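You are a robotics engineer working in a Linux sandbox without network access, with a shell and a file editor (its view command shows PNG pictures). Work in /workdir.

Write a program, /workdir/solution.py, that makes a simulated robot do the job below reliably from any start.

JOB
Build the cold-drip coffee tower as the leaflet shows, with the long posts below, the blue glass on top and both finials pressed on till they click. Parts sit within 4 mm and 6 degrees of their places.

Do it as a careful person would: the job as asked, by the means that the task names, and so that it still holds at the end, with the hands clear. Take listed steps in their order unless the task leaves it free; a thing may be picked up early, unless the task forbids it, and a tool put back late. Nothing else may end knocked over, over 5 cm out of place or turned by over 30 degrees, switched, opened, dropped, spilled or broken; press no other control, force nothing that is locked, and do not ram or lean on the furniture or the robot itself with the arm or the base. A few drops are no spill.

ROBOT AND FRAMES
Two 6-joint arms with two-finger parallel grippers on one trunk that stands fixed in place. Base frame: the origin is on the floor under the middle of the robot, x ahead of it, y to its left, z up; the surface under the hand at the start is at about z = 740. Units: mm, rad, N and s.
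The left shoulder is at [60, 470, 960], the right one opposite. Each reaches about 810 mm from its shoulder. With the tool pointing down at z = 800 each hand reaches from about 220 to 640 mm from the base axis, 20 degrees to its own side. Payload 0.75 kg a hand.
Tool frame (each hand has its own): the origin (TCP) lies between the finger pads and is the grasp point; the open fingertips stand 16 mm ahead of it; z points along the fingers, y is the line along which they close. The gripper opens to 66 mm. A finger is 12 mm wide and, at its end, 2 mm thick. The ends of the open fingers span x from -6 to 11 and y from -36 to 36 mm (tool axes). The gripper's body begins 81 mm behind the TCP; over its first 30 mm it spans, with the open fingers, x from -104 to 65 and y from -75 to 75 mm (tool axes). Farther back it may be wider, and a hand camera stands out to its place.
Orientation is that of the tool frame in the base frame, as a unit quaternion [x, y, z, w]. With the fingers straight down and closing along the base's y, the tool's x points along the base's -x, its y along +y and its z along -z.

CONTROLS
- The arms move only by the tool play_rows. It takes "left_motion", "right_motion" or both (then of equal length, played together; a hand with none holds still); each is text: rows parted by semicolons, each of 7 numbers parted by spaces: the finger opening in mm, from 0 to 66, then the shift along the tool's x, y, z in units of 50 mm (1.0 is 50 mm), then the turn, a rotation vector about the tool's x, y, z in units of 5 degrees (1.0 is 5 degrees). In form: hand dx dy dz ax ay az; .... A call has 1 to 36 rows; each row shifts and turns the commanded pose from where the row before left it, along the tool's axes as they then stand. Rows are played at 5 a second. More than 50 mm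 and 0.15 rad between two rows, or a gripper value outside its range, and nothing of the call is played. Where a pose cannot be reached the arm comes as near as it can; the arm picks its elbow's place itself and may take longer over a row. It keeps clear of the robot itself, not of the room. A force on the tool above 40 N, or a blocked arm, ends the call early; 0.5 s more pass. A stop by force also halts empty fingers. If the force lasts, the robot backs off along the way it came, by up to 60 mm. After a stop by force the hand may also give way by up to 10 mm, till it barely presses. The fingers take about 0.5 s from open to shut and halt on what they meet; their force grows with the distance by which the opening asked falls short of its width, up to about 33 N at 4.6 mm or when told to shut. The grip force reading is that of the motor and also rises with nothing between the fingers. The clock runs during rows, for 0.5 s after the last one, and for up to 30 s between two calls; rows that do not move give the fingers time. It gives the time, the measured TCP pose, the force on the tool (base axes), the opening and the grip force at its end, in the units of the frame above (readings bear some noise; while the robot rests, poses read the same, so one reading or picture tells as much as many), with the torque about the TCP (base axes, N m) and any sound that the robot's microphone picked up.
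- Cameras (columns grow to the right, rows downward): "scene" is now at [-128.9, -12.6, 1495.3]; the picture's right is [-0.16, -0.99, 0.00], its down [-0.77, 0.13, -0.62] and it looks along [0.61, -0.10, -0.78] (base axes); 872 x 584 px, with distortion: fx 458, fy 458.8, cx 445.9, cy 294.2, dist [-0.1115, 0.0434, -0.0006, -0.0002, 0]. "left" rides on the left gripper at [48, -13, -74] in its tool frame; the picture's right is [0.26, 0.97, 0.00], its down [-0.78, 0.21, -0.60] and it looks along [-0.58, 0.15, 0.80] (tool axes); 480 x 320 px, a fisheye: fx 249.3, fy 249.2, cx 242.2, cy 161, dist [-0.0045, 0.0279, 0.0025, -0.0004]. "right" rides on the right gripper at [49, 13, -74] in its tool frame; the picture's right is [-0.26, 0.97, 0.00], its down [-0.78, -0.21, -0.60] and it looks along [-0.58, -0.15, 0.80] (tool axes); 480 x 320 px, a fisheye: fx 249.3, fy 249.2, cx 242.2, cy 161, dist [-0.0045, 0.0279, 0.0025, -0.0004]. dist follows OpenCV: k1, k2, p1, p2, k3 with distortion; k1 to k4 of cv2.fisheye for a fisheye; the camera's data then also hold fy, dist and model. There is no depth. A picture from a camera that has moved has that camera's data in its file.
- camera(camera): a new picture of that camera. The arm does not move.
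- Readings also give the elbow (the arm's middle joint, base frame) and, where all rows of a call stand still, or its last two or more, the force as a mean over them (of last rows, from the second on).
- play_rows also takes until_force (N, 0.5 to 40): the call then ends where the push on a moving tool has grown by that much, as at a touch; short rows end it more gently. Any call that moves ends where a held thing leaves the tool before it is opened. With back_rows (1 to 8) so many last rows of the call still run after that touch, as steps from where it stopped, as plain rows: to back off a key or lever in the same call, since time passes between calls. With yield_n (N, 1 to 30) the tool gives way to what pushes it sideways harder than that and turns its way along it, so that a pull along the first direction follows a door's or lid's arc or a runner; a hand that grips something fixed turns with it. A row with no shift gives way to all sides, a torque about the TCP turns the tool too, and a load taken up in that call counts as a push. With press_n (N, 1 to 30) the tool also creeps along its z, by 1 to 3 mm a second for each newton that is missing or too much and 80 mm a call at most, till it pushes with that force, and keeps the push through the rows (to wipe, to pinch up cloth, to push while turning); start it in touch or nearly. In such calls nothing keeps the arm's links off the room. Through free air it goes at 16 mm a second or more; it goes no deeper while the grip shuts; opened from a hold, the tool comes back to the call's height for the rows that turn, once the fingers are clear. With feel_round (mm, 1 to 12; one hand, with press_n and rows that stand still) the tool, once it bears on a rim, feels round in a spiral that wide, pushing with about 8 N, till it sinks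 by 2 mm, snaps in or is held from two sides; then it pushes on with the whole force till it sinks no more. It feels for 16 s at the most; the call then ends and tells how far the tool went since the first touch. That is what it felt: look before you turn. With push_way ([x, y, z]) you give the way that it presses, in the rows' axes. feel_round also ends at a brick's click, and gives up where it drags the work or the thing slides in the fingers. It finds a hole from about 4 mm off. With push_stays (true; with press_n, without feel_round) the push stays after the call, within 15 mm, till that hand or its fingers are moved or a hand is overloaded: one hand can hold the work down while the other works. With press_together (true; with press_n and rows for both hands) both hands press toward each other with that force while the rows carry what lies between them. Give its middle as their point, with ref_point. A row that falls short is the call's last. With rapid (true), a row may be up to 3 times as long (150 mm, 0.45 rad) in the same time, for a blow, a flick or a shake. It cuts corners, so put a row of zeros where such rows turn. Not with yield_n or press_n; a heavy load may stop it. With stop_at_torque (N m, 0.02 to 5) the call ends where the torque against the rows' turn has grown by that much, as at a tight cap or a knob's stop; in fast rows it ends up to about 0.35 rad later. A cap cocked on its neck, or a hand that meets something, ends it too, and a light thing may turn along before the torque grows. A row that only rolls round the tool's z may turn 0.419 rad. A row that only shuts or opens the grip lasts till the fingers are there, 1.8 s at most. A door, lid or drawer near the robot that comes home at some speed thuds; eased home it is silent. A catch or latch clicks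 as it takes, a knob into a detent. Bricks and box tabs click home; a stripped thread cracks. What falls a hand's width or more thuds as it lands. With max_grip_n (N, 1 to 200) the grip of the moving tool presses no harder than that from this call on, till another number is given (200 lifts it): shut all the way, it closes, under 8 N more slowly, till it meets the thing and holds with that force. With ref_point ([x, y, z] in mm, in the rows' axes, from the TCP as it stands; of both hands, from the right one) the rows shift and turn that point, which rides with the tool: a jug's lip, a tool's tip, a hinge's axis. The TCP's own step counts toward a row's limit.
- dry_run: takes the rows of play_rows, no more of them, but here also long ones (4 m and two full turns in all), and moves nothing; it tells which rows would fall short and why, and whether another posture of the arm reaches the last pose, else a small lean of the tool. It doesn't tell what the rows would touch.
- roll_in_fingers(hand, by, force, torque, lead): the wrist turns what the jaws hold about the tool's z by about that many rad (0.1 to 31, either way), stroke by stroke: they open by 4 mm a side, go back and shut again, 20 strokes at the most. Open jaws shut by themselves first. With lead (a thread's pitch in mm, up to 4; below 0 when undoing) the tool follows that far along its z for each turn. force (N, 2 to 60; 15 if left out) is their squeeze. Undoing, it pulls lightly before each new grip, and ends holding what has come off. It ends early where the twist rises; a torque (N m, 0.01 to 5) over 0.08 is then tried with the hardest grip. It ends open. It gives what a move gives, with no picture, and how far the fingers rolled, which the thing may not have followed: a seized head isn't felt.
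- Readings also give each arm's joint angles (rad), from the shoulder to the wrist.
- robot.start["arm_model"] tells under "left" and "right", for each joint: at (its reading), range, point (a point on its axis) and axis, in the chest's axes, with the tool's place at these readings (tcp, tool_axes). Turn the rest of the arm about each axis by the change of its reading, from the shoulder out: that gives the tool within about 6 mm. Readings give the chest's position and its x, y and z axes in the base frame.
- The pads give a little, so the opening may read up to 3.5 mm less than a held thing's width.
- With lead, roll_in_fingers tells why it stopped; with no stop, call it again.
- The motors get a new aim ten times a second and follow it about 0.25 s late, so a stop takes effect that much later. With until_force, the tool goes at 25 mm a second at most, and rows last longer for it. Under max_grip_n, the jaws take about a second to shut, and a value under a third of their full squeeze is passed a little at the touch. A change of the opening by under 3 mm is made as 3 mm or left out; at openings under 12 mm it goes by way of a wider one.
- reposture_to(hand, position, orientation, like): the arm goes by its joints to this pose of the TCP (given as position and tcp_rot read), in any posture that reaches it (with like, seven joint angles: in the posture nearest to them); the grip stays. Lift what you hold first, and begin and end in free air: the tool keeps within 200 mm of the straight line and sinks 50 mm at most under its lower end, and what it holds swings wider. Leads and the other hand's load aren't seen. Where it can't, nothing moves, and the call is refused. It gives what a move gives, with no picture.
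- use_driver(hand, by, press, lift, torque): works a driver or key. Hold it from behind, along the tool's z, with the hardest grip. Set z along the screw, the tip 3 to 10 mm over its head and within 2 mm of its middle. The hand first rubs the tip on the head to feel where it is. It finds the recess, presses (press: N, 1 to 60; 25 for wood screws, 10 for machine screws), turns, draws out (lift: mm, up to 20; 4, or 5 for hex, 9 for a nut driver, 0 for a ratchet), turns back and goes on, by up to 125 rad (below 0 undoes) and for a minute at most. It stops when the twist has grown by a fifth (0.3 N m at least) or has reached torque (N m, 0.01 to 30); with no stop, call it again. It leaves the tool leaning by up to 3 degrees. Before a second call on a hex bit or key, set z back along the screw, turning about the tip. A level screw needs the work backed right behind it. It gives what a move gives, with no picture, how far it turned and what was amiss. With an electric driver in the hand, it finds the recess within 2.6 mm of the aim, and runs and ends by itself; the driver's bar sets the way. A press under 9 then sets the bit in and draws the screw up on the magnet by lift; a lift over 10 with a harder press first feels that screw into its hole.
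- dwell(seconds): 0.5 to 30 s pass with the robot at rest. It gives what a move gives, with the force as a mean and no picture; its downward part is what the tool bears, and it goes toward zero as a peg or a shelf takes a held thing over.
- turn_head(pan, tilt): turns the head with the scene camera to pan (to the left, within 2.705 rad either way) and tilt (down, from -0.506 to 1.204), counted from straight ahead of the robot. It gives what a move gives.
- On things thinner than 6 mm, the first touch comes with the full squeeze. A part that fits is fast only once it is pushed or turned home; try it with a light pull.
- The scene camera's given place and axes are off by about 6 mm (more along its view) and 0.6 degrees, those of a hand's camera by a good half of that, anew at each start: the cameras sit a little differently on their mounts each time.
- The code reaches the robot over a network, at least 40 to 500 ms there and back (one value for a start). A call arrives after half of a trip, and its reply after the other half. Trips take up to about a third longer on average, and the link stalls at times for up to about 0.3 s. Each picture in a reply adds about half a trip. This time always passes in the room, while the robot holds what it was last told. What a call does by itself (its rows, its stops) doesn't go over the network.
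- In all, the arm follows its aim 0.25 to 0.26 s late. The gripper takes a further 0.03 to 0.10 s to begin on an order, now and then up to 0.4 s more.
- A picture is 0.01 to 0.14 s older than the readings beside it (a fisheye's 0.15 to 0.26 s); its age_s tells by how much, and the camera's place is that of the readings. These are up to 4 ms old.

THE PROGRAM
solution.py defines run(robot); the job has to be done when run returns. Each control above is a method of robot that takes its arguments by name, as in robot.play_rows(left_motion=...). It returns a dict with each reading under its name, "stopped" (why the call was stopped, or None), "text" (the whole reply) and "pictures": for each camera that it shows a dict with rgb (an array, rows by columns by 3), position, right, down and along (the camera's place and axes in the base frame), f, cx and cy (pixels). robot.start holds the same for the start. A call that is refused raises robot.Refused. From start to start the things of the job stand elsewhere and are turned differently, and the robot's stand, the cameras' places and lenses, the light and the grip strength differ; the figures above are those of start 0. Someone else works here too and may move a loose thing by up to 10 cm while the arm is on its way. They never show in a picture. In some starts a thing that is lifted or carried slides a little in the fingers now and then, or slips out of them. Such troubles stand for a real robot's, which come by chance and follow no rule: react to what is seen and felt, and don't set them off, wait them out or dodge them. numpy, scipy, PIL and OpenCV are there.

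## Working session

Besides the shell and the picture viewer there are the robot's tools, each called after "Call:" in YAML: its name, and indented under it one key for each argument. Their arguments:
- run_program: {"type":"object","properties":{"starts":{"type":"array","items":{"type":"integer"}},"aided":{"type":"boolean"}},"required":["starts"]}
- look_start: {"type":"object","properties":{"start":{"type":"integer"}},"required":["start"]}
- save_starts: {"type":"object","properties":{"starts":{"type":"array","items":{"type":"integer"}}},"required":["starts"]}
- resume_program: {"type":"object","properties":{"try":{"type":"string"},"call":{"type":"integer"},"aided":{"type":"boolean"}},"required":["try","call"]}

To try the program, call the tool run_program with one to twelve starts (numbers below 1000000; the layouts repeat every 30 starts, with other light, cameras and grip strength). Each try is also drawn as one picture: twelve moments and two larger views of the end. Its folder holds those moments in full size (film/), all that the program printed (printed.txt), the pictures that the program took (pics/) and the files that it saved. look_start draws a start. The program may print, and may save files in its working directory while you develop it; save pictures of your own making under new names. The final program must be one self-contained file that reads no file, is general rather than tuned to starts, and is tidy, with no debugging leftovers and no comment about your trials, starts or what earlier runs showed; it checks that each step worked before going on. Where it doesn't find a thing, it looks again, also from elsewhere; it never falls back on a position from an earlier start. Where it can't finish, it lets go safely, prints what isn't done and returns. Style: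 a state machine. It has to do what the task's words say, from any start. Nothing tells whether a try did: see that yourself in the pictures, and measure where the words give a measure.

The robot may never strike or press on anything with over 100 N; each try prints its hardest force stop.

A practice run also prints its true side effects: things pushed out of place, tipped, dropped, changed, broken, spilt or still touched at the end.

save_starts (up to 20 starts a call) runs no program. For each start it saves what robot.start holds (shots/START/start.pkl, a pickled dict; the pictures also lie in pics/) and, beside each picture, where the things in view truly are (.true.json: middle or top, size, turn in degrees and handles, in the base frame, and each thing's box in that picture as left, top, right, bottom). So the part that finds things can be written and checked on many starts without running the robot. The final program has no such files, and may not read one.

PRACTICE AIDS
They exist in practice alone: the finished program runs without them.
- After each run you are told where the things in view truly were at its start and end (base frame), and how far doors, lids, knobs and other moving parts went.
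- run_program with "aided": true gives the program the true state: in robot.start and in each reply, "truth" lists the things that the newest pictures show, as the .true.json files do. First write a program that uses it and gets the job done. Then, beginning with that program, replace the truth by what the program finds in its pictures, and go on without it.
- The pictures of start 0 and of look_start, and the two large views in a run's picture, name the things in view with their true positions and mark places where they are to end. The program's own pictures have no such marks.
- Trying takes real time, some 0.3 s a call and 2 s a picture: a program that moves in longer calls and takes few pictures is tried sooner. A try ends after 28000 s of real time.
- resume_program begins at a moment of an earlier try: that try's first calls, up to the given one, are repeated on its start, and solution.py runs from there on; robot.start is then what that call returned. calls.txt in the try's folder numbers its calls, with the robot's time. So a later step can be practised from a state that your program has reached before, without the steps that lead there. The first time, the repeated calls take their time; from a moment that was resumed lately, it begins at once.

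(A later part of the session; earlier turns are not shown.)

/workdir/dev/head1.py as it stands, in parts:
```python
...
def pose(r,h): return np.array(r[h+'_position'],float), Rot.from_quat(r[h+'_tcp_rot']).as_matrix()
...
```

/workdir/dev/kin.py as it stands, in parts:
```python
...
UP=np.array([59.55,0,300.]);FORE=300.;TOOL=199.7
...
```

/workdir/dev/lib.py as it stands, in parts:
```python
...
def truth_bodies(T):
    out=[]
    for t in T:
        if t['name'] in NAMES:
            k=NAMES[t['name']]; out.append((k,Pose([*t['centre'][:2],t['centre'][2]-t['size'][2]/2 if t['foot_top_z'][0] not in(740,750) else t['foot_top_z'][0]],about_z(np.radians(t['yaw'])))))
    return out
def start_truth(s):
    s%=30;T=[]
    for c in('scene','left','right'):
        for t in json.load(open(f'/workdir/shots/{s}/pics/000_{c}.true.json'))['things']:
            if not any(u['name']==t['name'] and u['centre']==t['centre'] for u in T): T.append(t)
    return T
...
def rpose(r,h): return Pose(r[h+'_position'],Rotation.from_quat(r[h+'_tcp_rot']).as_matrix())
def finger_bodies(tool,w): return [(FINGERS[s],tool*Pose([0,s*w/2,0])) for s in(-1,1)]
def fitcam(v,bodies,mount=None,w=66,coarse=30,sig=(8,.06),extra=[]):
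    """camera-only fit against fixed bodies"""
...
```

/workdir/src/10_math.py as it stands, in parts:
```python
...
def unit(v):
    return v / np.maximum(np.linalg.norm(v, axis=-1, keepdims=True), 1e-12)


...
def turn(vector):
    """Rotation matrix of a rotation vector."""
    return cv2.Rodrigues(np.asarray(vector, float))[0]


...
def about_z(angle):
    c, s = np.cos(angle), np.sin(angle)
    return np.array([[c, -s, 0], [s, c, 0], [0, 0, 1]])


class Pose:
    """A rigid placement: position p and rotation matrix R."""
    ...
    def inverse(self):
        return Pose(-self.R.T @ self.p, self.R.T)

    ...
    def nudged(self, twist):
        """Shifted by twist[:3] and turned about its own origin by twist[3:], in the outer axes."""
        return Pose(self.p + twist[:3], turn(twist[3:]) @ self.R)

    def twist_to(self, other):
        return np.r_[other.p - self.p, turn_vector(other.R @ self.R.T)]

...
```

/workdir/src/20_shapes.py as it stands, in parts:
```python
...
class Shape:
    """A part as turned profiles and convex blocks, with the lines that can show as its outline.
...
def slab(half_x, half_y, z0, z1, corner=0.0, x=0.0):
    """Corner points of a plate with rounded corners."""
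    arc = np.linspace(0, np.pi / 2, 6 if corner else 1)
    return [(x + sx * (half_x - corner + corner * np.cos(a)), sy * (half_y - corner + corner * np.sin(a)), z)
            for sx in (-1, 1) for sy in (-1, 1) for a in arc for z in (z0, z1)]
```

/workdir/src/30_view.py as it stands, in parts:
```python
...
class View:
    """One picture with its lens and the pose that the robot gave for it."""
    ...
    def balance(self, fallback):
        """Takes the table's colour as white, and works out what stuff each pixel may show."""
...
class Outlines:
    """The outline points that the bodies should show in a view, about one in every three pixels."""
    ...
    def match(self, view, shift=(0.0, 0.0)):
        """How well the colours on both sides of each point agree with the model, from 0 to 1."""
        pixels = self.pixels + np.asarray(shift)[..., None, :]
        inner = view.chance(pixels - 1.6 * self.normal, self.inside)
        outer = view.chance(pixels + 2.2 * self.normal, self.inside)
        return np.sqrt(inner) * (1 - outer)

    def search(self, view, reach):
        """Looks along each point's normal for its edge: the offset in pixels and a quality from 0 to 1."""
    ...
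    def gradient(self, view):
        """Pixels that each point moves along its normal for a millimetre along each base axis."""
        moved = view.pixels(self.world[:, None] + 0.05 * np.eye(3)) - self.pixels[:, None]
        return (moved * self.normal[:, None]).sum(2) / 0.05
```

Call:
run_program:
  starts: [0,3,8,21]
  aided: true

```text
start 0: the program ran to its end; ended at 315 s after 212 calls; force stops 0; side effects: none; picture: runs/010_start0/film.png
truly, at the start (base frame, mm): iron tower base middle [537.0, -104.0, 759.0], turned 97.0 degrees; long post middle [537.0, 229.0, 817.0], turned -92.0 degrees; short post middle [533.0, 129.0, 797.0], turned -92.0 degrees; wooden bridge middle [295.0, 121.0, 746.0], turned -94.0 degrees; long post middle [535.0, 179.0, 817.0], turned -92.0 degrees; short post middle [531.0, 79.0, 797.0], turned -92.0 degrees; wooden bridge middle [416.0, 105.0, 746.0], turned -71.0 degrees; small carafe middle [397.0, -294.0, 778.0], turned 38.0 degrees; amber brewing glass middle [386.0, -93.0, 769.0], turned -8.0 degrees; stemmed filter middle [268.0, -141.0, 774.0], turned -63.0 degrees; blue water glass middle [509.0, -544.0, 780.0], turned -85.0 degrees; wooden lid middle [609.0, -340.0, 755.0], turned -76.0 degrees; brass finial middle [302.0, -371.0, 752.0], turned 13.0 degrees; brass finial middle [291.0, -248.0, 752.0], turned 138.0 degrees; coffee tower leaflet middle [790.0, -384.0, 873.0], turned -94.0 degrees; peg board middle [534.0, 154.0, 752.0], turned -92.0 degrees
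truly, at the end (base frame, mm): iron tower base middle [537.0, -104.0, 759.0], turned 97.0 degrees; long post middle [537.0, 229.0, 817.0], turned -92.0 degrees; short post middle [533.0, 129.0, 797.0], turned -92.0 degrees; wooden bridge middle [295.0, 121.0, 746.0], turned -94.0 degrees; long post middle [535.0, 179.0, 817.0], turned -92.0 degrees; short post middle [531.0, 79.0, 797.0], turned -92.0 degrees; wooden bridge middle [416.0, 105.0, 746.0], turned -71.0 degrees; small carafe middle [397.0, -294.0, 778.0], turned 38.0 degrees; amber brewing glass middle [386.0, -93.0, 769.0], turned -8.0 degrees; stemmed filter middle [268.0, -141.0, 774.0], turned -63.0 degrees; blue water glass middle [509.0, -544.0, 780.0], turned -85.0 degrees; wooden lid middle [609.0, -340.0, 755.0], turned -76.0 degrees; brass finial middle [302.0, -371.0, 752.0], turned 13.0 degrees; brass finial middle [291.0, -248.0, 752.0], turned 138.0 degrees; juice beaker middle [395.0, 755.0, 773.0], turned -90.0 degrees

start 3: the program ran to its end; ended at 333 s after 212 calls; force stops 0; side effects: none; picture: runs/010_start3/film.png
truly, at the start (base frame, mm): iron tower base middle [464.0, -76.0, 759.0], turned -99.0 degrees; long post middle [652.0, 256.0, 817.0], turned -116.0 degrees; short post middle [609.0, 166.0, 797.0], turned -116.0 degrees; wooden bridge middle [305.0, -99.0, 746.0], turned -79.0 degrees; long post middle [630.0, 211.0, 817.0], turned -116.0 degrees; short post middle [587.0, 121.0, 797.0], turned -116.0 degrees; wooden bridge middle [390.0, 194.0, 746.0], turned -129.0 degrees; small carafe middle [414.0, -465.0, 778.0], turned -100.0 degrees; amber brewing glass middle [560.0, -432.0, 769.0], turned 72.0 degrees; stemmed filter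 middle [400.0, -223.0, 774.0], turned -1.0 degrees; blue water glass middle [599.0, -181.0, 780.0], turned -73.0 degrees; wooden lid middle [334.0, -370.0, 755.0], turned -122.0 degrees; brass finial middle [632.0, -114.0, 752.0], turned -93.0 degrees; brass finial middle [344.0, 49.0, 752.0], turned -169.0 degrees; juice beaker middle [395.0, 805.0, 773.0], turned -90.0 degrees; coffee tower leaflet middle [794.0, -349.0, 873.0], turned -87.0 degrees
truly, at the end (base frame, mm): iron tower base middle [464.0, -76.0, 759.0], turned -99.0 degrees; long post middle [652.0, 256.0, 817.0], turned -116.0 degrees; short post middle [609.0, 166.0, 797.0], turned -116.0 degrees; wooden bridge middle [305.0, -99.0, 746.0], turned -79.0 degrees; long post middle [630.0, 211.0, 817.0], turned -116.0 degrees; short post middle [587.0, 121.0, 797.0], turned -116.0 degrees; wooden bridge middle [390.0, 194.0, 746.0], turned -129.0 degrees; small carafe middle [414.0, -465.0, 778.0], turned -100.0 degrees; amber brewing glass middle [560.0, -432.0, 769.0], turned 72.0 degrees; stemmed filter middle [400.0, -223.0, 774.0], turned -1.0 degrees; blue water glass middle [599.0, -181.0, 780.0], turned -73.0 degrees; wooden lid middle [334.0, -370.0, 755.0], turned -122.0 degrees; brass finial middle [632.0, -114.0, 752.0], turned -93.0 degrees; brass finial middle [344.0, 49.0, 752.0], turned -169.0 degrees; juice beaker middle [395.0, 805.0, 773.0], turned -90.0 degrees

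start 8: the program ran to its end; ended at 297 s after 215 calls; force stops 0; side effects: none; picture: runs/010_start8/film.png
truly, at the start (base frame, mm): iron tower base middle [421.0, -69.0, 759.0], turned -6.0 degrees; long post middle [483.0, 239.0, 817.0], turned -95.0 degrees; short post middle [475.0, 140.0, 797.0], turned -95.0 degrees; wooden bridge middle [283.0, 296.0, 746.0], turned -125.0 degrees; long post middle [479.0, 189.0, 817.0], turned -95.0 degrees; short post middle [471.0, 90.0, 797.0], turned -95.0 degrees; wooden bridge middle [603.0, 67.0, 746.0], turned 66.0 degrees; small carafe middle [379.0, -274.0, 778.0], turned -9.0 degrees; amber brewing glass middle [590.0, -155.0, 769.0], turned -89.0 degrees; stemmed filter middle [279.0, -152.0, 774.0], turned 96.0 degrees; blue water glass middle [578.0, -311.0, 780.0], turned -95.0 degrees; wooden lid middle [266.0, -347.0, 755.0], turned -24.0 degrees; brass finial middle [369.0, 123.0, 752.0], turned 21.0 degrees; brass finial middle [204.0, -191.0, 752.0], turned -51.0 degrees; peg board middle [477.0, 165.0, 752.0], turned -95.0 degrees
truly, at the end (base frame, mm): iron tower base middle [421.0, -69.0, 759.0], turned -6.0 degrees; long post middle [483.0, 239.0, 817.0], turned -95.0 degrees; short post middle [475.0, 140.0, 797.0], turned -95.0 degrees; wooden bridge middle [283.0, 296.0, 746.0], turned -125.0 degrees; long post middle [479.0, 189.0, 817.0], turned -95.0 degrees; short post middle [471.0, 90.0, 797.0], turned -95.0 degrees; wooden bridge middle [603.0, 67.0, 746.0], turned 66.0 degrees; small carafe middle [379.0, -274.0, 778.0], turned -9.0 degrees; amber brewing glass middle [590.0, -155.0, 769.0], turned -89.0 degrees; stemmed filter middle [279.0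, -152.0, 774.0], turned 96.0 degrees; blue water glass middle [578.0, -311.0, 780.0], turned -95.0 degrees; wooden lid middle [266.0, -347.0, 755.0], turned -24.0 degrees; brass finial middle [369.0, 123.0, 752.0], turned 21.0 degrees; brass finial middle [204.0, -191.0, 752.0], turned -51.0 degrees; juice beaker middle [345.0, 805.0, 773.0], turned -90.0 degrees

start 21: the program ran to its end; ended at 279 s after 218 calls; force stops 0; side effects: none; picture: runs/010_start21/film.png
truly, at the start (base frame, mm): iron tower base middle [557.0, -35.0, 759.0], turned 4.0 degrees; long post middle [512.0, 257.0, 817.0], turned -81.0 degrees; short post middle [527.0, 159.0, 797.0], turned -81.0 degrees; wooden bridge middle [308.0, 206.0, 746.0], turned -97.0 degrees; long post middle [519.0, 208.0, 817.0], turned -81.0 degrees; short post middle [535.0, 109.0, 797.0], turned -81.0 degrees; wooden bridge middle [415.0, 190.0, 746.0], turned -93.0 degrees; small carafe middle [516.0, -216.0, 778.0], turned -77.0 degrees; amber brewing glass middle [371.0, -195.0, 769.0], turned -124.0 degrees; stemmed filter middle [293.0, -135.0, 774.0], turned -75.0 degrees; blue water glass middle [522.0, -372.0, 780.0], turned 180.0 degrees; wooden lid middle [338.0, 41.0, 755.0], turned -14.0 degrees; brass finial middle [617.0, 72.0, 752.0], turned -74.0 degrees; brass finial middle [343.0, -104.0, 752.0], turned 96.0 degrees; peg board middle [523.0, 183.0, 752.0], turned -81.0 degrees
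truly, at the end (base frame, mm): iron tower base middle [557.0, -35.0, 759.0], turned 4.0 degrees; long post middle [512.0, 257.0, 817.0], turned -81.0 degrees; short post middle [527.0, 159.0, 797.0], turned -81.0 degrees; wooden bridge middle [308.0, 206.0, 746.0], turned -97.0 degrees; long post middle [519.0, 208.0, 817.0], turned -81.0 degrees; short post middle [535.0, 109.0, 797.0], turned -81.0 degrees; wooden bridge middle [415.0, 190.0, 746.0], turned -93.0 degrees; small carafe middle [516.0, -216.0, 778.0], turned -77.0 degrees; amber brewing glass middle [371.0, -195.0, 769.0], turned -124.0 degrees; stemmed filter middle [293.0, -135.0, 774.0], turned -75.0 degrees; blue water glass middle [522.0, -372.0, 780.0], turned 180.0 degrees; wooden lid middle [338.0, 41.0, 755.0], turned -14.0 degrees; brass finial middle [617.0, 72.0, 752.0], turned -74.0 degrees; brass finial middle [343.0, -104.0, 752.0], turned 96.0 degrees
```

```bash
cd /workdir; ls runs; for R in $(ls -d runs/*/ | tail -4); do grep -E "\{" $R/out.txt | cut -c1-260 | head -3; done; du -sh runs; df -h . | tail -1
```

```text
002_start1
004_start0
005_start0
006_start0
007_start0
008_start0
009_start0
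010_start0
010_start21
010_start3
010_start8
371M	runs
/dev/vda        252G  1.9G   80G   3% /
```

```bash
cd /workdir/dev; cat >> lib.py <<'E'
def coarse3(v,bodies,mount,w,span=32):
    best=(-1,None);p0=v.pose
    g=np.stack(np.meshgrid(*[np.arange(-span,span+1,2.)]*2),-1).reshape(-1,2)
    for roll in (-.07,-.035,0,.035,.07):
        v.pose=Pose(p0.p,p0.R@about_z(roll))
        o=Outlines(v,bodies+(finger_bodies(v.pose*mount.inverse(),w) if mount else []),range(len(bodies)),step=6)
        if not len(o.owner): continue
        sc=cv2.GaussianBlur(o.match(v,g).mean(1).reshape(span+1,-1),(0,0),1.2).ravel()
        s=g[sc.argmax()]/v.focal
        if sc.max()>best[0]: best=(sc.max(),Pose(p0.p,v.pose.R@turn([s[1],-s[0],0])))
    v.pose=best[1] or p0
def jq(r,h): return np.delete(np.array(r[h+'_joint angles']),2)
E
cat > t2.py <<'E'
from lib import *
from multiprocessing import Pool
def do(s):
    bodies=[(SHAPES[k],p) for k,p in truth_bodies(start_truth(s))]
    out=[]
    for e in pickle.load(open(f'../runs/010_start{s}/log.pkl','rb'))['log']:
        if e['kind']!='pic': continue
        v=View(e['pic']); v.balance(np.array([230,225,210.])); h=e['c']
        m=rpose(e['r'],h).inverse()*v.given if h!='scene' else None; w=e['r'][h+'_gripper_width'] if m else 0
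        coarse3(v,bodies,m,w,32 if m else 12)
        o,r,q,C=fitcam(v,bodies,m,w,0)
        out.append(dict(s=s,n=e['n'],h=h,pic=e['pic'],r=e['r'],pose=(v.pose.p,v.pose.R),C=C,inl=((abs(r)<1)&(q>.2)).mean() if len(r) else 0,N=len(r),w=w))
    return out
if __name__=='__main__':
    cv2.setNumThreads(1)
    A=sum(Pool(2).map(do,[0,3,8,21]),[]); pickle.dump(A,open('fits.pkl','wb'))
    for a in A:
        if a['s']!=3: continue
        v=View(a['pic']);P=Pose(*a['pose']);h=a['h']
        if h=='scene': print('scene',v.given.twist_to(P)*[1,1,1,57.3,57.3,57.3],a['inl']);continue
        T=rpose(a['r'],h);Tt=P*v.given.inverse()*T; tw=T.twist_to(Tt)
        print(h[0],a['N'],'%.2f'%a['inl'],jq(a['r'],h),'W',tw[:3].round(0),np.degrees(tw[3:]).round(1),'T',(T.R.T@tw[:3]).round(0),np.degrees(T.R.T@tw[3:]).round(1))
E
export OMP_NUM_THREADS=1 OPENBLAS_NUM_THREADS=1; time python3 t2.py | sed 's/  */ /g'
```

```text
scene [ 6.18 -0.37 -1.78 -0.56 -0.08 0.25] 0.8296178343949044
l 191 0.82 [ 1.24 0.9 0.84 -0.07 1.37 0.59] W [1. 6. 0.] [-0.3 0.9 1.6] T [ 3. 5. -0.] [ 0.7 0.6 -1.6]
l 437 0.73 [ 1.1 0.52 1.34 0.05 1.15 -0.35] W [5. 4. 2.] [-0.8 2.4 2. ] T [ 3. 5. -2.] [ 2.2 -0.4 -2.3]
l 528 0.67 [ 1.06 0.67 1.17 0.12 0.84 -0.3 ] W [-2. 3. 0.] [-0.7 -0.1 2.6] T [ 3. -1. -2.] [-1.1 -0.7 -2.4]
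l 336 0.79 [1.07 0.47 1.38 0. 1.33 0.83] W [-1. 5. 2.] [-0.4 1.6 1.9] T [ 2. 5. -2.] [ 0.8 1.5 -1.8]
l 313 0.69 [ 1.02 0.64 1.17 0.12 1.23 -0.81] W [-4. 2. -2.] [-1.1 -0.4 2.3] T [ 1. -4. 2.] [-1. -1. -2.1]
l 623 0.55 [ 0.88 0.64 1.44 0.71 0.58 -1.27] W [1. 5. 6.] [-0.9 0.6 2.7] T [ 0. 2. -7.] [-1.3 -0.7 -2.5]
l 383 0.83 [ 1.22 0.16 2.13 -0.62 0.84 1.85] W [-2. 9. 2.] [-0.3 1.3 2.8] T [-0. 9. -2.] [-1.3 1.2 -2.6]
l 528 0.74 [ 0.97 0.54 1.33 -0.07 1.37 -0.58] W [4. 2. 2.] [-0.6 1.9 1.9] T [ 2. 4. -1.] [ 2.1 -0.6 -1.7]
l 248 0.79 [ 0.85 0.2 1.93 0.13 0.8 -0.69] W [5. 3. 8.] [-0.6 2.9 2.2] T [ 1. 6. -8.] [ 2.4 -0.2 -2.8]
l 600 0.69 [ 0.62 0.11 2.03 0.43 0.83 -1.17] W [3. 2. 4.] [-1.3 1.1 2.2] T [ 0. 3. -4.] [ 0.3 -1.3 -2.4]
l 377 0.86 [ 0.72 0.34 1.74 -0.01 1.16 0.23] W [3. 4. 9.] [-0.6 2.9 2.1] T [ 0. 6. -9.] [ 2.1 2.3 -1.9]
l 423 0.70 [ 0.69 0.19 2.03 -0.02 0.83 -0.19] W [-1. 4. 4.] [-0.6 0.8 2.6] T [ 3. 2. -5.] [ 0.7 0.1 -2.7]
l 401 0.73 [ 0.72 0.32 1.57 -0.16 0.94 0.56] W [2. 7. 1.] [-1.7 1.8 1.9] T [-0. 8. -1.] [ 1.3 1.3 -2.6]
l 66 0.86 [ 0.66 0.08 2.06 0. 0.89 -0.31] W [-2. 3. 1.] [-0.6 0. 2.6] T [ 3. 0. -1.] [ 0.1 -0.4 -2.7]
l 302 0.72 [ 0.62 0.67 0.96 -0.03 1.39 0.2 ] W [3. 4. 2.] [-1.2 2.3 1.5] T [-1. 5. -2.] [ 1.8 1.6 -1.7]
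l 496 0.71 [ 0.53 0.2 2.06 0.17 0.74 -0.98] W [3. 5. 6.] [-1.2 1.3 2.6] T [ 3. 4. -7.] [ 1. -0.8 -2.8]
l 314 0.81 [ 0.62 0.64 1. -0.1 1.37 0.56] W [1. 4. 2.] [-1.3 2. 1.9] T [-1. 4. -2.] [ 1.1 1.9 -2.1]
l 307 0.84 [ 0.71 0.23 1.82 -0.58 0.71 0.99] W [0. 8. 1.] [-1.2 1.7 2.6] T [ 0. 8. -1.] [-0.3 1.8 -2.8]
l 114 0.79 [ 0.5 0.89 0.42 -0.04 1.82 0.43] W [-0. 5. -1.] [-1.6 1.2 0.9] T [0. 5. 1.] [ 1.6 1.1 -0.9]
l 264 0.83 [ 0.49 0.76 0.78 -0.04 1.55 0.39] W [1. 4. 3.] [-1.2 1.9 1.2] T [-1. 4. -2.] [ 1.3 1.8 -1.3]
l 302 0.81 [ 0.49 0.41 1.35 -0.05 1.14 0.27] W [1. 3. 2.] [-1.3 2. 2.3] T [-1. 3. -2.] [ 1.2 1.6 -2.7]
l 308 0.79 [ 0.49 0.53 1.23 -0.09 1.15 0.31] W [1. 4. 2.] [-1.4 1.9 2.2] T [-1. 4. -2.] [ 1.1 1.6 -2.6]
l 410 0.76 [ 0.29 0.51 1.34 0.39 1.11 -1.13] W [3. 2. 3.] [-2. 1.1 1.9] T [-0. 4. -3.] [ 0.7 -1.6 -2.4]
l 155 0.83 [ 0.46 0.2 1.91 -0.37 0.49 0.45] W [-3. 10. -8.] [-2.4 0.1 2.5] T [9. 8. 4.] [ 0.5 -0.4 -3.4]
r 85 0.59 [-0.73 -0.16 2.43 0.67 0.93 -2.08] W [ 3. -6. 9.] [ 1.4 -2.9 -0.4] T [-2. -7. -8.] [ 1.5 -2.8 -0.1]
r 190 0.49 [-0.23 -0.13 2.15 0.12 1.07 -1.14] W [-1. 4. 14.] [ 2.7 -0.3 -0.5] T [ -4. 3. -14.] [-1.5 -2.2 0.7]
r 342 0.69 [-0.47 -0.34 2.58 0.51 0.99 -1.77] W [ 1. -3. 9.] [ 2.8 -2.2 -0.9] T [-2. -2. -9.] [ 0.6 -3.6 0.5]
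r 79 0.23 [-0.12 0.13 2.07 0.37 0.64 -0.87] W [ 3. -1. 2.] [ 2.5 -2.3 -3.8] T [-3. -2. -1.] [ 0.4 -3.2 4. ]
r 168 0.57 [ 0.05 -0.08 2.38 -0.05 0.61 0.07] W [-4. 5. 8.] [ 1. -0.1 -1.6] T [ 2. 5. -9.] [-0.6 -0.1 1.8]
r 27 0.78 [0.02 0.16 2.02 0.08 1.02 0.81] W [ 0. 6. -5.] [3.9 0.6 0.8] T [4. 4. 6.] [-2.1 3.3 -1. ]
r 94 0.43 [ 0.18 0.21 2.13 -0.41 0.36 0.51] W [-2. 0. 5.] [-0.6 1.3 -1.9] T [-1. -0. -5.] [1.4 1.4 1.4]
r 148 0.49 [ 0.27 -0.21 2.48 -0.33 0.63 0.75] W [-6. 7. 8.] [ 0.6 1.1 -2.1] T [ 4. 5. -10.] [0.4 1.3 2. ]
r 104 0.43 [ 0.14 0.31 1.57 -0.01 1.22 0.33] W [-0. 2. 8.] [3.3 0.5 0.6] T [ 0. 2. -8.] [-3.2 1.1 -0.5]
r 110 0.53 [ 0.47 -0.02 2.49 -0.91 0.59 1.95] W [-6. 1. 3.] [-1.4 2.8 -0.8] T [ 3. -3. -6.] [ 2.9 1.2 -0.6]
r 109 0.60 [ 0.39 0.11 1.95 -0.34 0.88 1. ] W [1. 7. 7.] [ 0.9 2.6 -1.6] T [-1. 7. -7.] [0.8 2.8 1.4]
r 185 0.69 [0.36 0.05 2.27 0.02 0.92 0.2 ] W [-3. 4. 6.] [2.7 0.3 0.1] T [ 3. 4. -6.] [-2.7 -0.1 -0.4]
r 183 0.67 [ 0.41 0.57 1.23 0.09 1.16 -0.56] W [-3. -0. 10.] [2.7 0.7 0.8] T [ 0. 2. -10.] [-2.3 -1.8 -0.4]
r 436 0.61 [ 0.18 -0.13 2.51 0.89 0.59 -1.52] W [ 1. -4. 3.] [ 3.2 -1.6 -1.4] T [ 1. -3. -4.] [ 0.3 -3.6 1.1]
r 235 0.62 [ 0.61 -0.3 2.67 -0.32 0.53 0.95] W [-6. 1. 4.] [ 1. 0.6 -1.7] T [ 5. 1. -5.] [-0.4 0.6 1.9]
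r 251 0.67 [ 0.43 0.17 1.91 0.17 0.6 -0.26] W [-2. -6. 6.] [ 2.8 0. -0.2] T [ 2. -4. -8.] [-2. -1.5 1.3]
r 237 0.62 [ 0.58 -0.23 2.54 -0.2 0.67 0.88] W [-5. 3. 4.] [ 1.3 0.6 -1.6] T [ 5. 2. -5.] [-0.9 0.8 1.8]
r 144 0.60 [ 0.57 0.59 1.36 -0.14 0.88 0.49] W [-3. 0. 8.] [ 1.5 2. -1.1] T [ 0. 1. -8.] [-1.3 1.7 1.7]
r 258 0.71 [ 0.57 0.39 1.67 -0.18 0.7 0.27] W [-2. -4. 4.] [ 2.3 1.3 -0.2] T [ 1. -4. -5.] [-2.3 0.3 1.2]
r 104 0.67 [ 0.58 0.91 0.71 -0.06 1.5 0.84] W [-4. 1. 7.] [2.6 0.8 2.1] T [ 4. -0. -7.] [-2.4 1.4 -2. ]
r 239 0.62 [ 0.64 0.14 1.99 -0.01 0.91 -0.04] W [-4. 1. 4.] [ 2.5 1.2 -0.3] T [ 2. 3. -5.] [-2.7 -0.7 0.6]
r 443 0.59 [ 0.63 0. 2.3 -0.01 0.49 -0.02] W [-3. -3. 4.] [ 1.9 0.3 -0.9] T [ 3. -0. -5.] [-1.3 -0.9 1.4]
r 156 0.78 [ 0.68 0.65 1.16 -0.15 1.06 0.54] W [-0. 2. 6.] [ 1.6 2.5 -0.1] T [-2. 2. -6.] [-1.9 2.1 0.8]
r 513 0.66 [ 1.09 0.79 0.95 -0.01 1.41 0.12] W [-6. 1. 6.] [1.6 2.5 0.4] T [ 2. 5. -6.] [-3. 0.1 -0.5]
r 506 0.76 [ 1.18 0.8 1.01 -0.12 1.26 0.99] W [-2. -0. 5.] [1. 2.8 0.4] T [ 2. 0. -5.] [-1.6 2.5 -0.1]
r 320 0.79 [ 1.23 0.47 1.44 -0.17 1.06 0.74] W [-2. -1. 6.] [0.6 3.1 0.1] T [ 1. 0. -6.] [-2.1 2.3 0.4]
scene [ 6.02 -0.8 -1.97 -0.54 -0.09 0.27] 0.8328025477707006
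real	0m51.910s
user	1m31.382s
sys	0m1.133s
```

```bash
cd /workdir/dev; cat > ba.py <<'E'
from lib import *
import lib
from multiprocessing import Pool
G0=dict(span=68,plate=22,pinr=5,pinh=16,pinc=1.5,ringo=36,ringi=32.5,ringh=4,bx=95,by=55,bz0=2,bc=14,bch=1.0,
 kx=100,ky=30,kz=10,fr=10.3,fh=18,pr=10,ten=25,tr=5,tc=1.5,L=135,S=95,
 gi=24.5,go=36.5,gh=12,gx=83,gy=14,hr=6,hx=68,
 cr=30.5,cz1=50,cr2=24,cz2=65,cr3=25,ch=76,cb=2,ar=28.5,ah=58,afr=22,af=21,br=30.5,bh=80,bfr=22,bf=21,
 dr=17.5,dh=3,sr=2.5,kr=6.5,kz0=52,kh=68,n1=10,n1z=11,n2=9.3,n3=11,n3z=17,n4z=21,n5=8.5,nh=24,
 l1=26.3,l1z=7,l2=30,l2z=12,l3=6.5,l3z=22,l4=9,l4z=28.5,lh=30)
def make(G):
    g=type('g',(),G)
    def pin(x,z,h,st): return (x,0,[(g.pinr,z,st),(g.pinr,z+h-g.pinc,st),(g.pinr-g.pinc,z+h,st),(0,z+h,st)])
    def post(H): return ([(0,0,[(0,0,BRASS),(g.fr,0,BRASS),(g.fr,g.fh,BRASS),(g.pr,g.fh,WALNUT),(g.pr,H-g.ten,WALNUT),(g.tr,H-g.ten,BEECH),(g.tr,H-g.tc,BEECH),(g.tr-g.tc,H,BEECH),(0,H,BEECH)])],[],2)
    def glass(r,h,fr,f,st): return ([(0,0,[(0,0,BRASS),(fr-1.5,0,BRASS),(fr,1.5,BRASS),(fr,3,st),(fr,f,st),(r,f,st),(r,h,st),(r-3,h,st),(r-3,f+3,st),(0,f+3,st)])],[],2)
    P=g.plate
    return {'base':([pin(-g.span,P,g.pinh,BRASS),pin(g.span,P,g.pinh,BRASS),(0,0,[(g.ringo,P,BRASS),(g.ringo,P+g.ringh-1,BRASS),(g.ringo-1,P+g.ringh,BRASS),(g.ringi+1,P+g.ringh,BRASS),(g.ringi,P+g.ringh-1,BRASS),(g.ringi,P,BRASS)])],
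                    [(slab(g.bx,g.by,g.bz0,P-g.bch,g.bc)+slab(g.bx-g.bch,g.by-g.bch,P-g.bch,P,g.bc-g.bch)[1::2],IRON)],2.5),
     'board':([pin(x,g.kz,14,BEECH) for x in PEGS],[(slab(g.kx,g.ky,0,g.kz),BEECH)],4),'long post':post(g.L),'short post':post(g.S),
     'bridge':([(0,0,[(g.gi,0,WALNUT),(g.go,0,WALNUT),(g.go,g.gh,WALNUT),(g.gi,g.gh,WALNUT),(g.gi,0,WALNUT)])]+[(x,0,[(g.hr,g.gh+.02,BLACK),(0,g.gh+.02,BLACK)]) for x in(-g.hx,g.hx)],[(slab((g.gx-31)/2,g.gy,0,g.gh,x=s*(g.gx+31)/2),WALNUT) for s in(-1,1)],2.5),
     'carafe':([(0,0,[(0,0,CLEAR),(g.cr-g.cb,0,CLEAR),(g.cr,g.cb,CLEAR),(g.cr,g.cz1,CLEAR),(g.cr2,g.cz2,CLEAR),(g.cr3,g.ch,CLEAR),(0,g.ch,CLEAR)])],[],2.5),
     'amber glass':glass(g.ar,g.ah,g.afr,g.af,AMBER),'blue glass':glass(g.br,g.bh,g.bfr,g.bf,BLUE),
     'filter':([(0,0,[(0,0,STEEL),(g.dr,0,STEEL),(g.dr,g.dh,STEEL),(g.sr,g.dh,STEEL),(g.sr,g.kz0,BLACK),(g.kr,g.kz0,BLACK),(g.kr,g.kh-1,BLACK),(g.kr-1,g.kh,BLACK),(0,g.kh,BLACK)])],[],1.5),
     'finial':([(0,0,[(0,0,BRASS),(g.n1,0,BRASS),(g.n1,g.n1z,BRASS),(g.n2,g.n1z+1,BRASS),(g.n3,g.n3z,BRASS),(g.n3,g.n4z,BRASS),(g.n5,g.nh,BRASS),(0,g.nh,BRASS)])],[],1.5),
     'lid':([(0,0,[(0,0,WALNUT),(g.l1,0,WALNUT),(g.l1,g.l1z,WALNUT),(g.l2,g.l1z,WALNUT),(g.l2,g.l2z,WALNUT),(g.l3,g.l2z,BRASS),(g.l3,g.l3z,BRASS),(g.l4,g.l3z,BRASS),(g.l4,g.l4z,BRASS),(g.l4-1.5,g.lh,BRASS),(0,g.lh,BRASS)])],[],2)}
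def raw(spec):
    b=np.array([(x,a[0],a[1],c[0],c[1]) for x,y,p in spec[0] for a,c in zip(p,p[1:])]).reshape(-1,5)
    return b,np.array([c for cs,_ in spec[1] for c in cs],float).reshape(-1,3)
def prep(G):
    M=make(G);keys=list(G);out={}
    pert=[make({**G,k:G[k]+.01}) for k in keys]
    for n,sp in M.items():
        b,v=raw(sp);db=np.array([(raw(p[n])[0]-b)/.01 for p in pert]);dv=np.array([(raw(p[n])[1]-v)/.01 for p in pert])
        E=[];o=0
        for cs,_ in sp[1]:
            h=ConvexHull(np.array(cs,float));E+=[(o+s[i],o+s[(i+1)%3]) for s in h.simplices for i in range(3)];o+=len(cs)
        out[n]=(Shape(sp[0],sp[1],sp[2]),b,v,db,dv,np.array(E).reshape(-1,2))
    return out
def dgeom(P,X):
    _,b,v,db,dv,E=P
    r=np.hypot(X[:,None,0]-b[:,0],X[:,None,1]);A=np.stack([r-b[:,1],X[:,None,2]-b[:,2]],-1);D=b[:,3:]-b[:,1:3]
    t=np.clip((A*D).sum(-1)/np.maximum((D*D).sum(-1),1e-9),0,1);d=np.linalg.norm(A-t[...,None]*D,axis=-1);k=d.argmin(1);i=np.arange(len(X));t=t[i,k];dm=d[i,k]
    rad=unit(np.c_[X[:,0]-b[k,0],X[:,1],0*t]);e=db[:,k]
    out=e[...,:1]*[1,0,0]+(e[...,1]*(1-t)+e[...,3]*t)[...,None]*rad+(e[...,2]*(1-t)+e[...,4]*t)[...,None]*UP
    if len(E):
        A=X[:,None]-v[E[:,0]];D=v[E[:,1]]-v[E[:,0]];t=np.clip((A*D).sum(-1)/(D*D).sum(-1),0,1);d=np.linalg.norm(A-t[...,None]*D,axis=-1);k=d.argmin(1);t=t[i,k]
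        o2=dv[:,E[k,0]]*(1-t)[:,None]+dv[:,E[k,1]]*t[:,None];m=d[i,k]<dm;out[:,m]=o2[:,m]
    return out
def one(args):
    a,objs,G,reach=args
    global _P,_G
    if globals().get('_G')!=G: _P=prep(G);_G=G
    v=View(a['pic']);v.pose=Pose(*a['pose']);v.balance(np.array([230,225,210.]));h=a['h']
    B=[(_P[k][0],Pose(*p)) for k,p in objs]; n=len(B)
    if h!='scene': B+=finger_bodies(v.pose*v.given.inverse()*rpose(a['r'],h),a['w'])
    o=Outlines(v,B,range(n));r,q=o.search(v,reach);g=o.gradient(v)
    J=np.zeros((len(r),6+3*n+len(G)+1));J[:,:6]=-np.c_[g,np.cross(o.world-v.pose.p,g)]
    for i in np.unique(o.owner):
        m=o.owner==i;p=B[i][1]
        J[m,6+3*i:9+3*i]=np.c_[g[m,:2],np.cross(o.world[m]-p.p,g[m])[:,2]]
        J[m,6+3*n:-1]=(dgeom(_P[objs[i][0]],o.local[m])*(g[m]@p.R)).sum(-1).T
    J[:,-1]=(o.outside==OTHER)
    w=q/(1+(r/(reach*.3))**2)*np.where(o.grounded,.3,1)
    return J.T@(J*w[:,None]),J.T@(w*r),((abs(r)<.7)&(q>.2)).mean() if len(r) else 0,len(r),np.median(abs(r[q>.2])) if (q>.2).any() else 9
if __name__=='__main__':
    cv2.setNumThreads(1)
    if os.path.exists('ba.pkl'): A,O,G=pickle.load(open('ba.pkl','rb'));G={**G0,**G}
    else: A=pickle.load(open('fits.pkl','rb'));G=dict(G0);O=None
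    S=sorted({a['s'] for a in A});T={s:[(k,(p.p,p.R)) for k,p in truth_bodies(start_truth(s))] for s in S};O=O or T
    off={};N=0
    for s in S: off[s]=N;N+=3*len(O[s])
    pool=Pool(2);bias=0
    for reach in map(float,sys.argv[1:]):
        res=pool.map(one,[(a,O[a['s']],G,reach) for a in A],8)
        n=N+len(G)+1;H=np.zeros((n,n));b=np.zeros(n);back=[]
        for a,(Hi,bi,inl,cnt,med) in zip(A,res):
            a['inl']=inl;a['N']=cnt;a['med']=med
            idx=np.r_[off[a['s']]+np.arange(3*len(O[a['s']])),N+np.arange(len(G)+1)]
            P=np.diag([8.**-2]*3+[.06**-2]*3)*.3;C=np.linalg.inv(Hi[:6,:6]+P);bc=bi[:6]+P@Pose(*a['pose']).twist_to(View(a['pic']).given);a['C']=C
            back.append((C,bc,Hi[:6,6:],idx))
            if inl>.5 or reach>3.5 and inl>.35:
                H[np.ix_(idx,idx)]+=Hi[6:,6:]-Hi[6:,:6]@C@Hi[:6,6:];b[idx]+=bi[6:]-Hi[6:,:6]@C@bc
        for s in S:
            for i,((k,p),(_,t)) in enumerate(zip(O[s],T[s])):
                j=off[s]+3*i+np.arange(3);w=np.array([.3,.3,.005])**-2*.5
                H[j,j]+=w;b[j]+=w*Pose(*p).twist_to(Pose(*t))[[0,1,5]]
        j=N+np.arange(len(G));H[j,j]+=1;b[j]+=np.array([G0[k]-G[k] for k in G]);H[-1,-1]+=1e5
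        x=np.linalg.solve(H,b);sd=np.sqrt(np.diag(np.linalg.inv(H)))
        for a,(C,bc,Hc,idx) in zip(A,back):
            p=Pose(*a['pose']).nudged(C@(bc-Hc@x[idx]));a['pose']=(p.p,p.R)
        O={s:[(k,(lambda P:(P.p,P.R))(Pose(*p).nudged(np.array([*x[off[s]+3*i:][:2],0,0,0,x[off[s]+3*i+2]])))) for i,(k,p) in enumerate(O[s])] for s in S}
        G={k:G[k]+x[N+i] for i,k in enumerate(G)}
        print(reach,'inl',np.mean([a['inl'] for a in A]),'med',np.median([a['med'] for a in A]),'bad',sum(a['inl']<.5 for a in A),flush=True)
    print(' '.join('%s=%.2f(%.2f)'%(k,G[k],sd[N+i]) for i,k in enumerate(G)))
    pickle.dump((A,O,G),open('ba.pkl','wb'))
E
export OMP_NUM_THREADS=1 OPENBLAS_NUM_THREADS=1; time python3 ba.py 5 5 4 3 3 2 2 2
```

```text
5.0 inl 0.5886759655272726 med 0.4797801189124584 bad 34
5.0 inl 0.7832284565747619 med 0.18037086725234985 bad 8
4.0 inl 0.7952557294994179 med 0.16676747053861618 bad 5
3.0 inl 0.8079500329036801 med 0.15853216499090195 bad 5
3.0 inl 0.8107341032036546 med 0.1536134034395218 bad 4
2.0 inl 0.8180341441324217 med 0.14778614789247513 bad 5
2.0 inl 0.8183220617512069 med 0.14487338066101074 bad 5
2.0 inl 0.8176588528850283 med 0.14253534376621246 bad 5
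span=68.01(0.07) plate=19.13(0.11) pinr=4.70(0.05) pinh=16.92(0.45) pinc=0.60(0.48) ringo=34.57(0.05) ringi=31.86(0.05) ringh=6.71(0.11) bx=94.85(0.08) by=54.86(0.06) bz0=1.77(0.13) bc=15.08(0.22) bch=1.41(0.12) kx=99.79(0.08) ky=29.67(0.05) kz=8.22(0.12) fr=9.78(0.04) fh=20.51(0.14) pr=9.52(0.02) ten=22.98(0.23) tr=4.88(0.02) tc=1.20(0.23) L=133.67(0.21) S=93.61(0.21) gi=23.74(0.04) go=35.66(0.04) gh=10.12(0.09) gx=82.90(0.07) gy=13.99(0.04) hr=5.61(0.12) hx=68.09(0.18) cr=28.52(0.05) cz1=47.26(0.30) cr2=21.81(0.14) cz2=64.49(0.45) cr3=22.95(0.06) ch=74.55(0.14) cb=-1.08(0.11) ar=27.54(0.08) ah=56.74(0.15) afr=20.80(0.20) af=19.99(0.29) br=28.91(0.06) bh=79.58(0.20) bfr=20.84(0.19) bf=19.55(0.25) dr=17.72(0.09) dh=1.91(0.25) sr=2.90(0.06) kr=6.70(0.05) kz0=52.68(0.20) kh=66.71(0.21) n1=9.59(0.06) n1z=10.88(0.90) n2=9.83(0.18) n3=10.57(0.06) n3z=17.05(0.62) n4z=20.28(0.22) n5=9.39(0.26) nh=22.15(0.27) l1=25.32(0.27) l1z=6.37(0.25) l2=29.67(0.07) l2z=10.13(0.18) l3=6.84(0.24) l3z=22.34(0.57) l4=8.53(0.10) l4z=28.17(0.23) lh=29.11(0.34)
real	1m26.628s
user	2m44.701s
sys	0m4.048s
```

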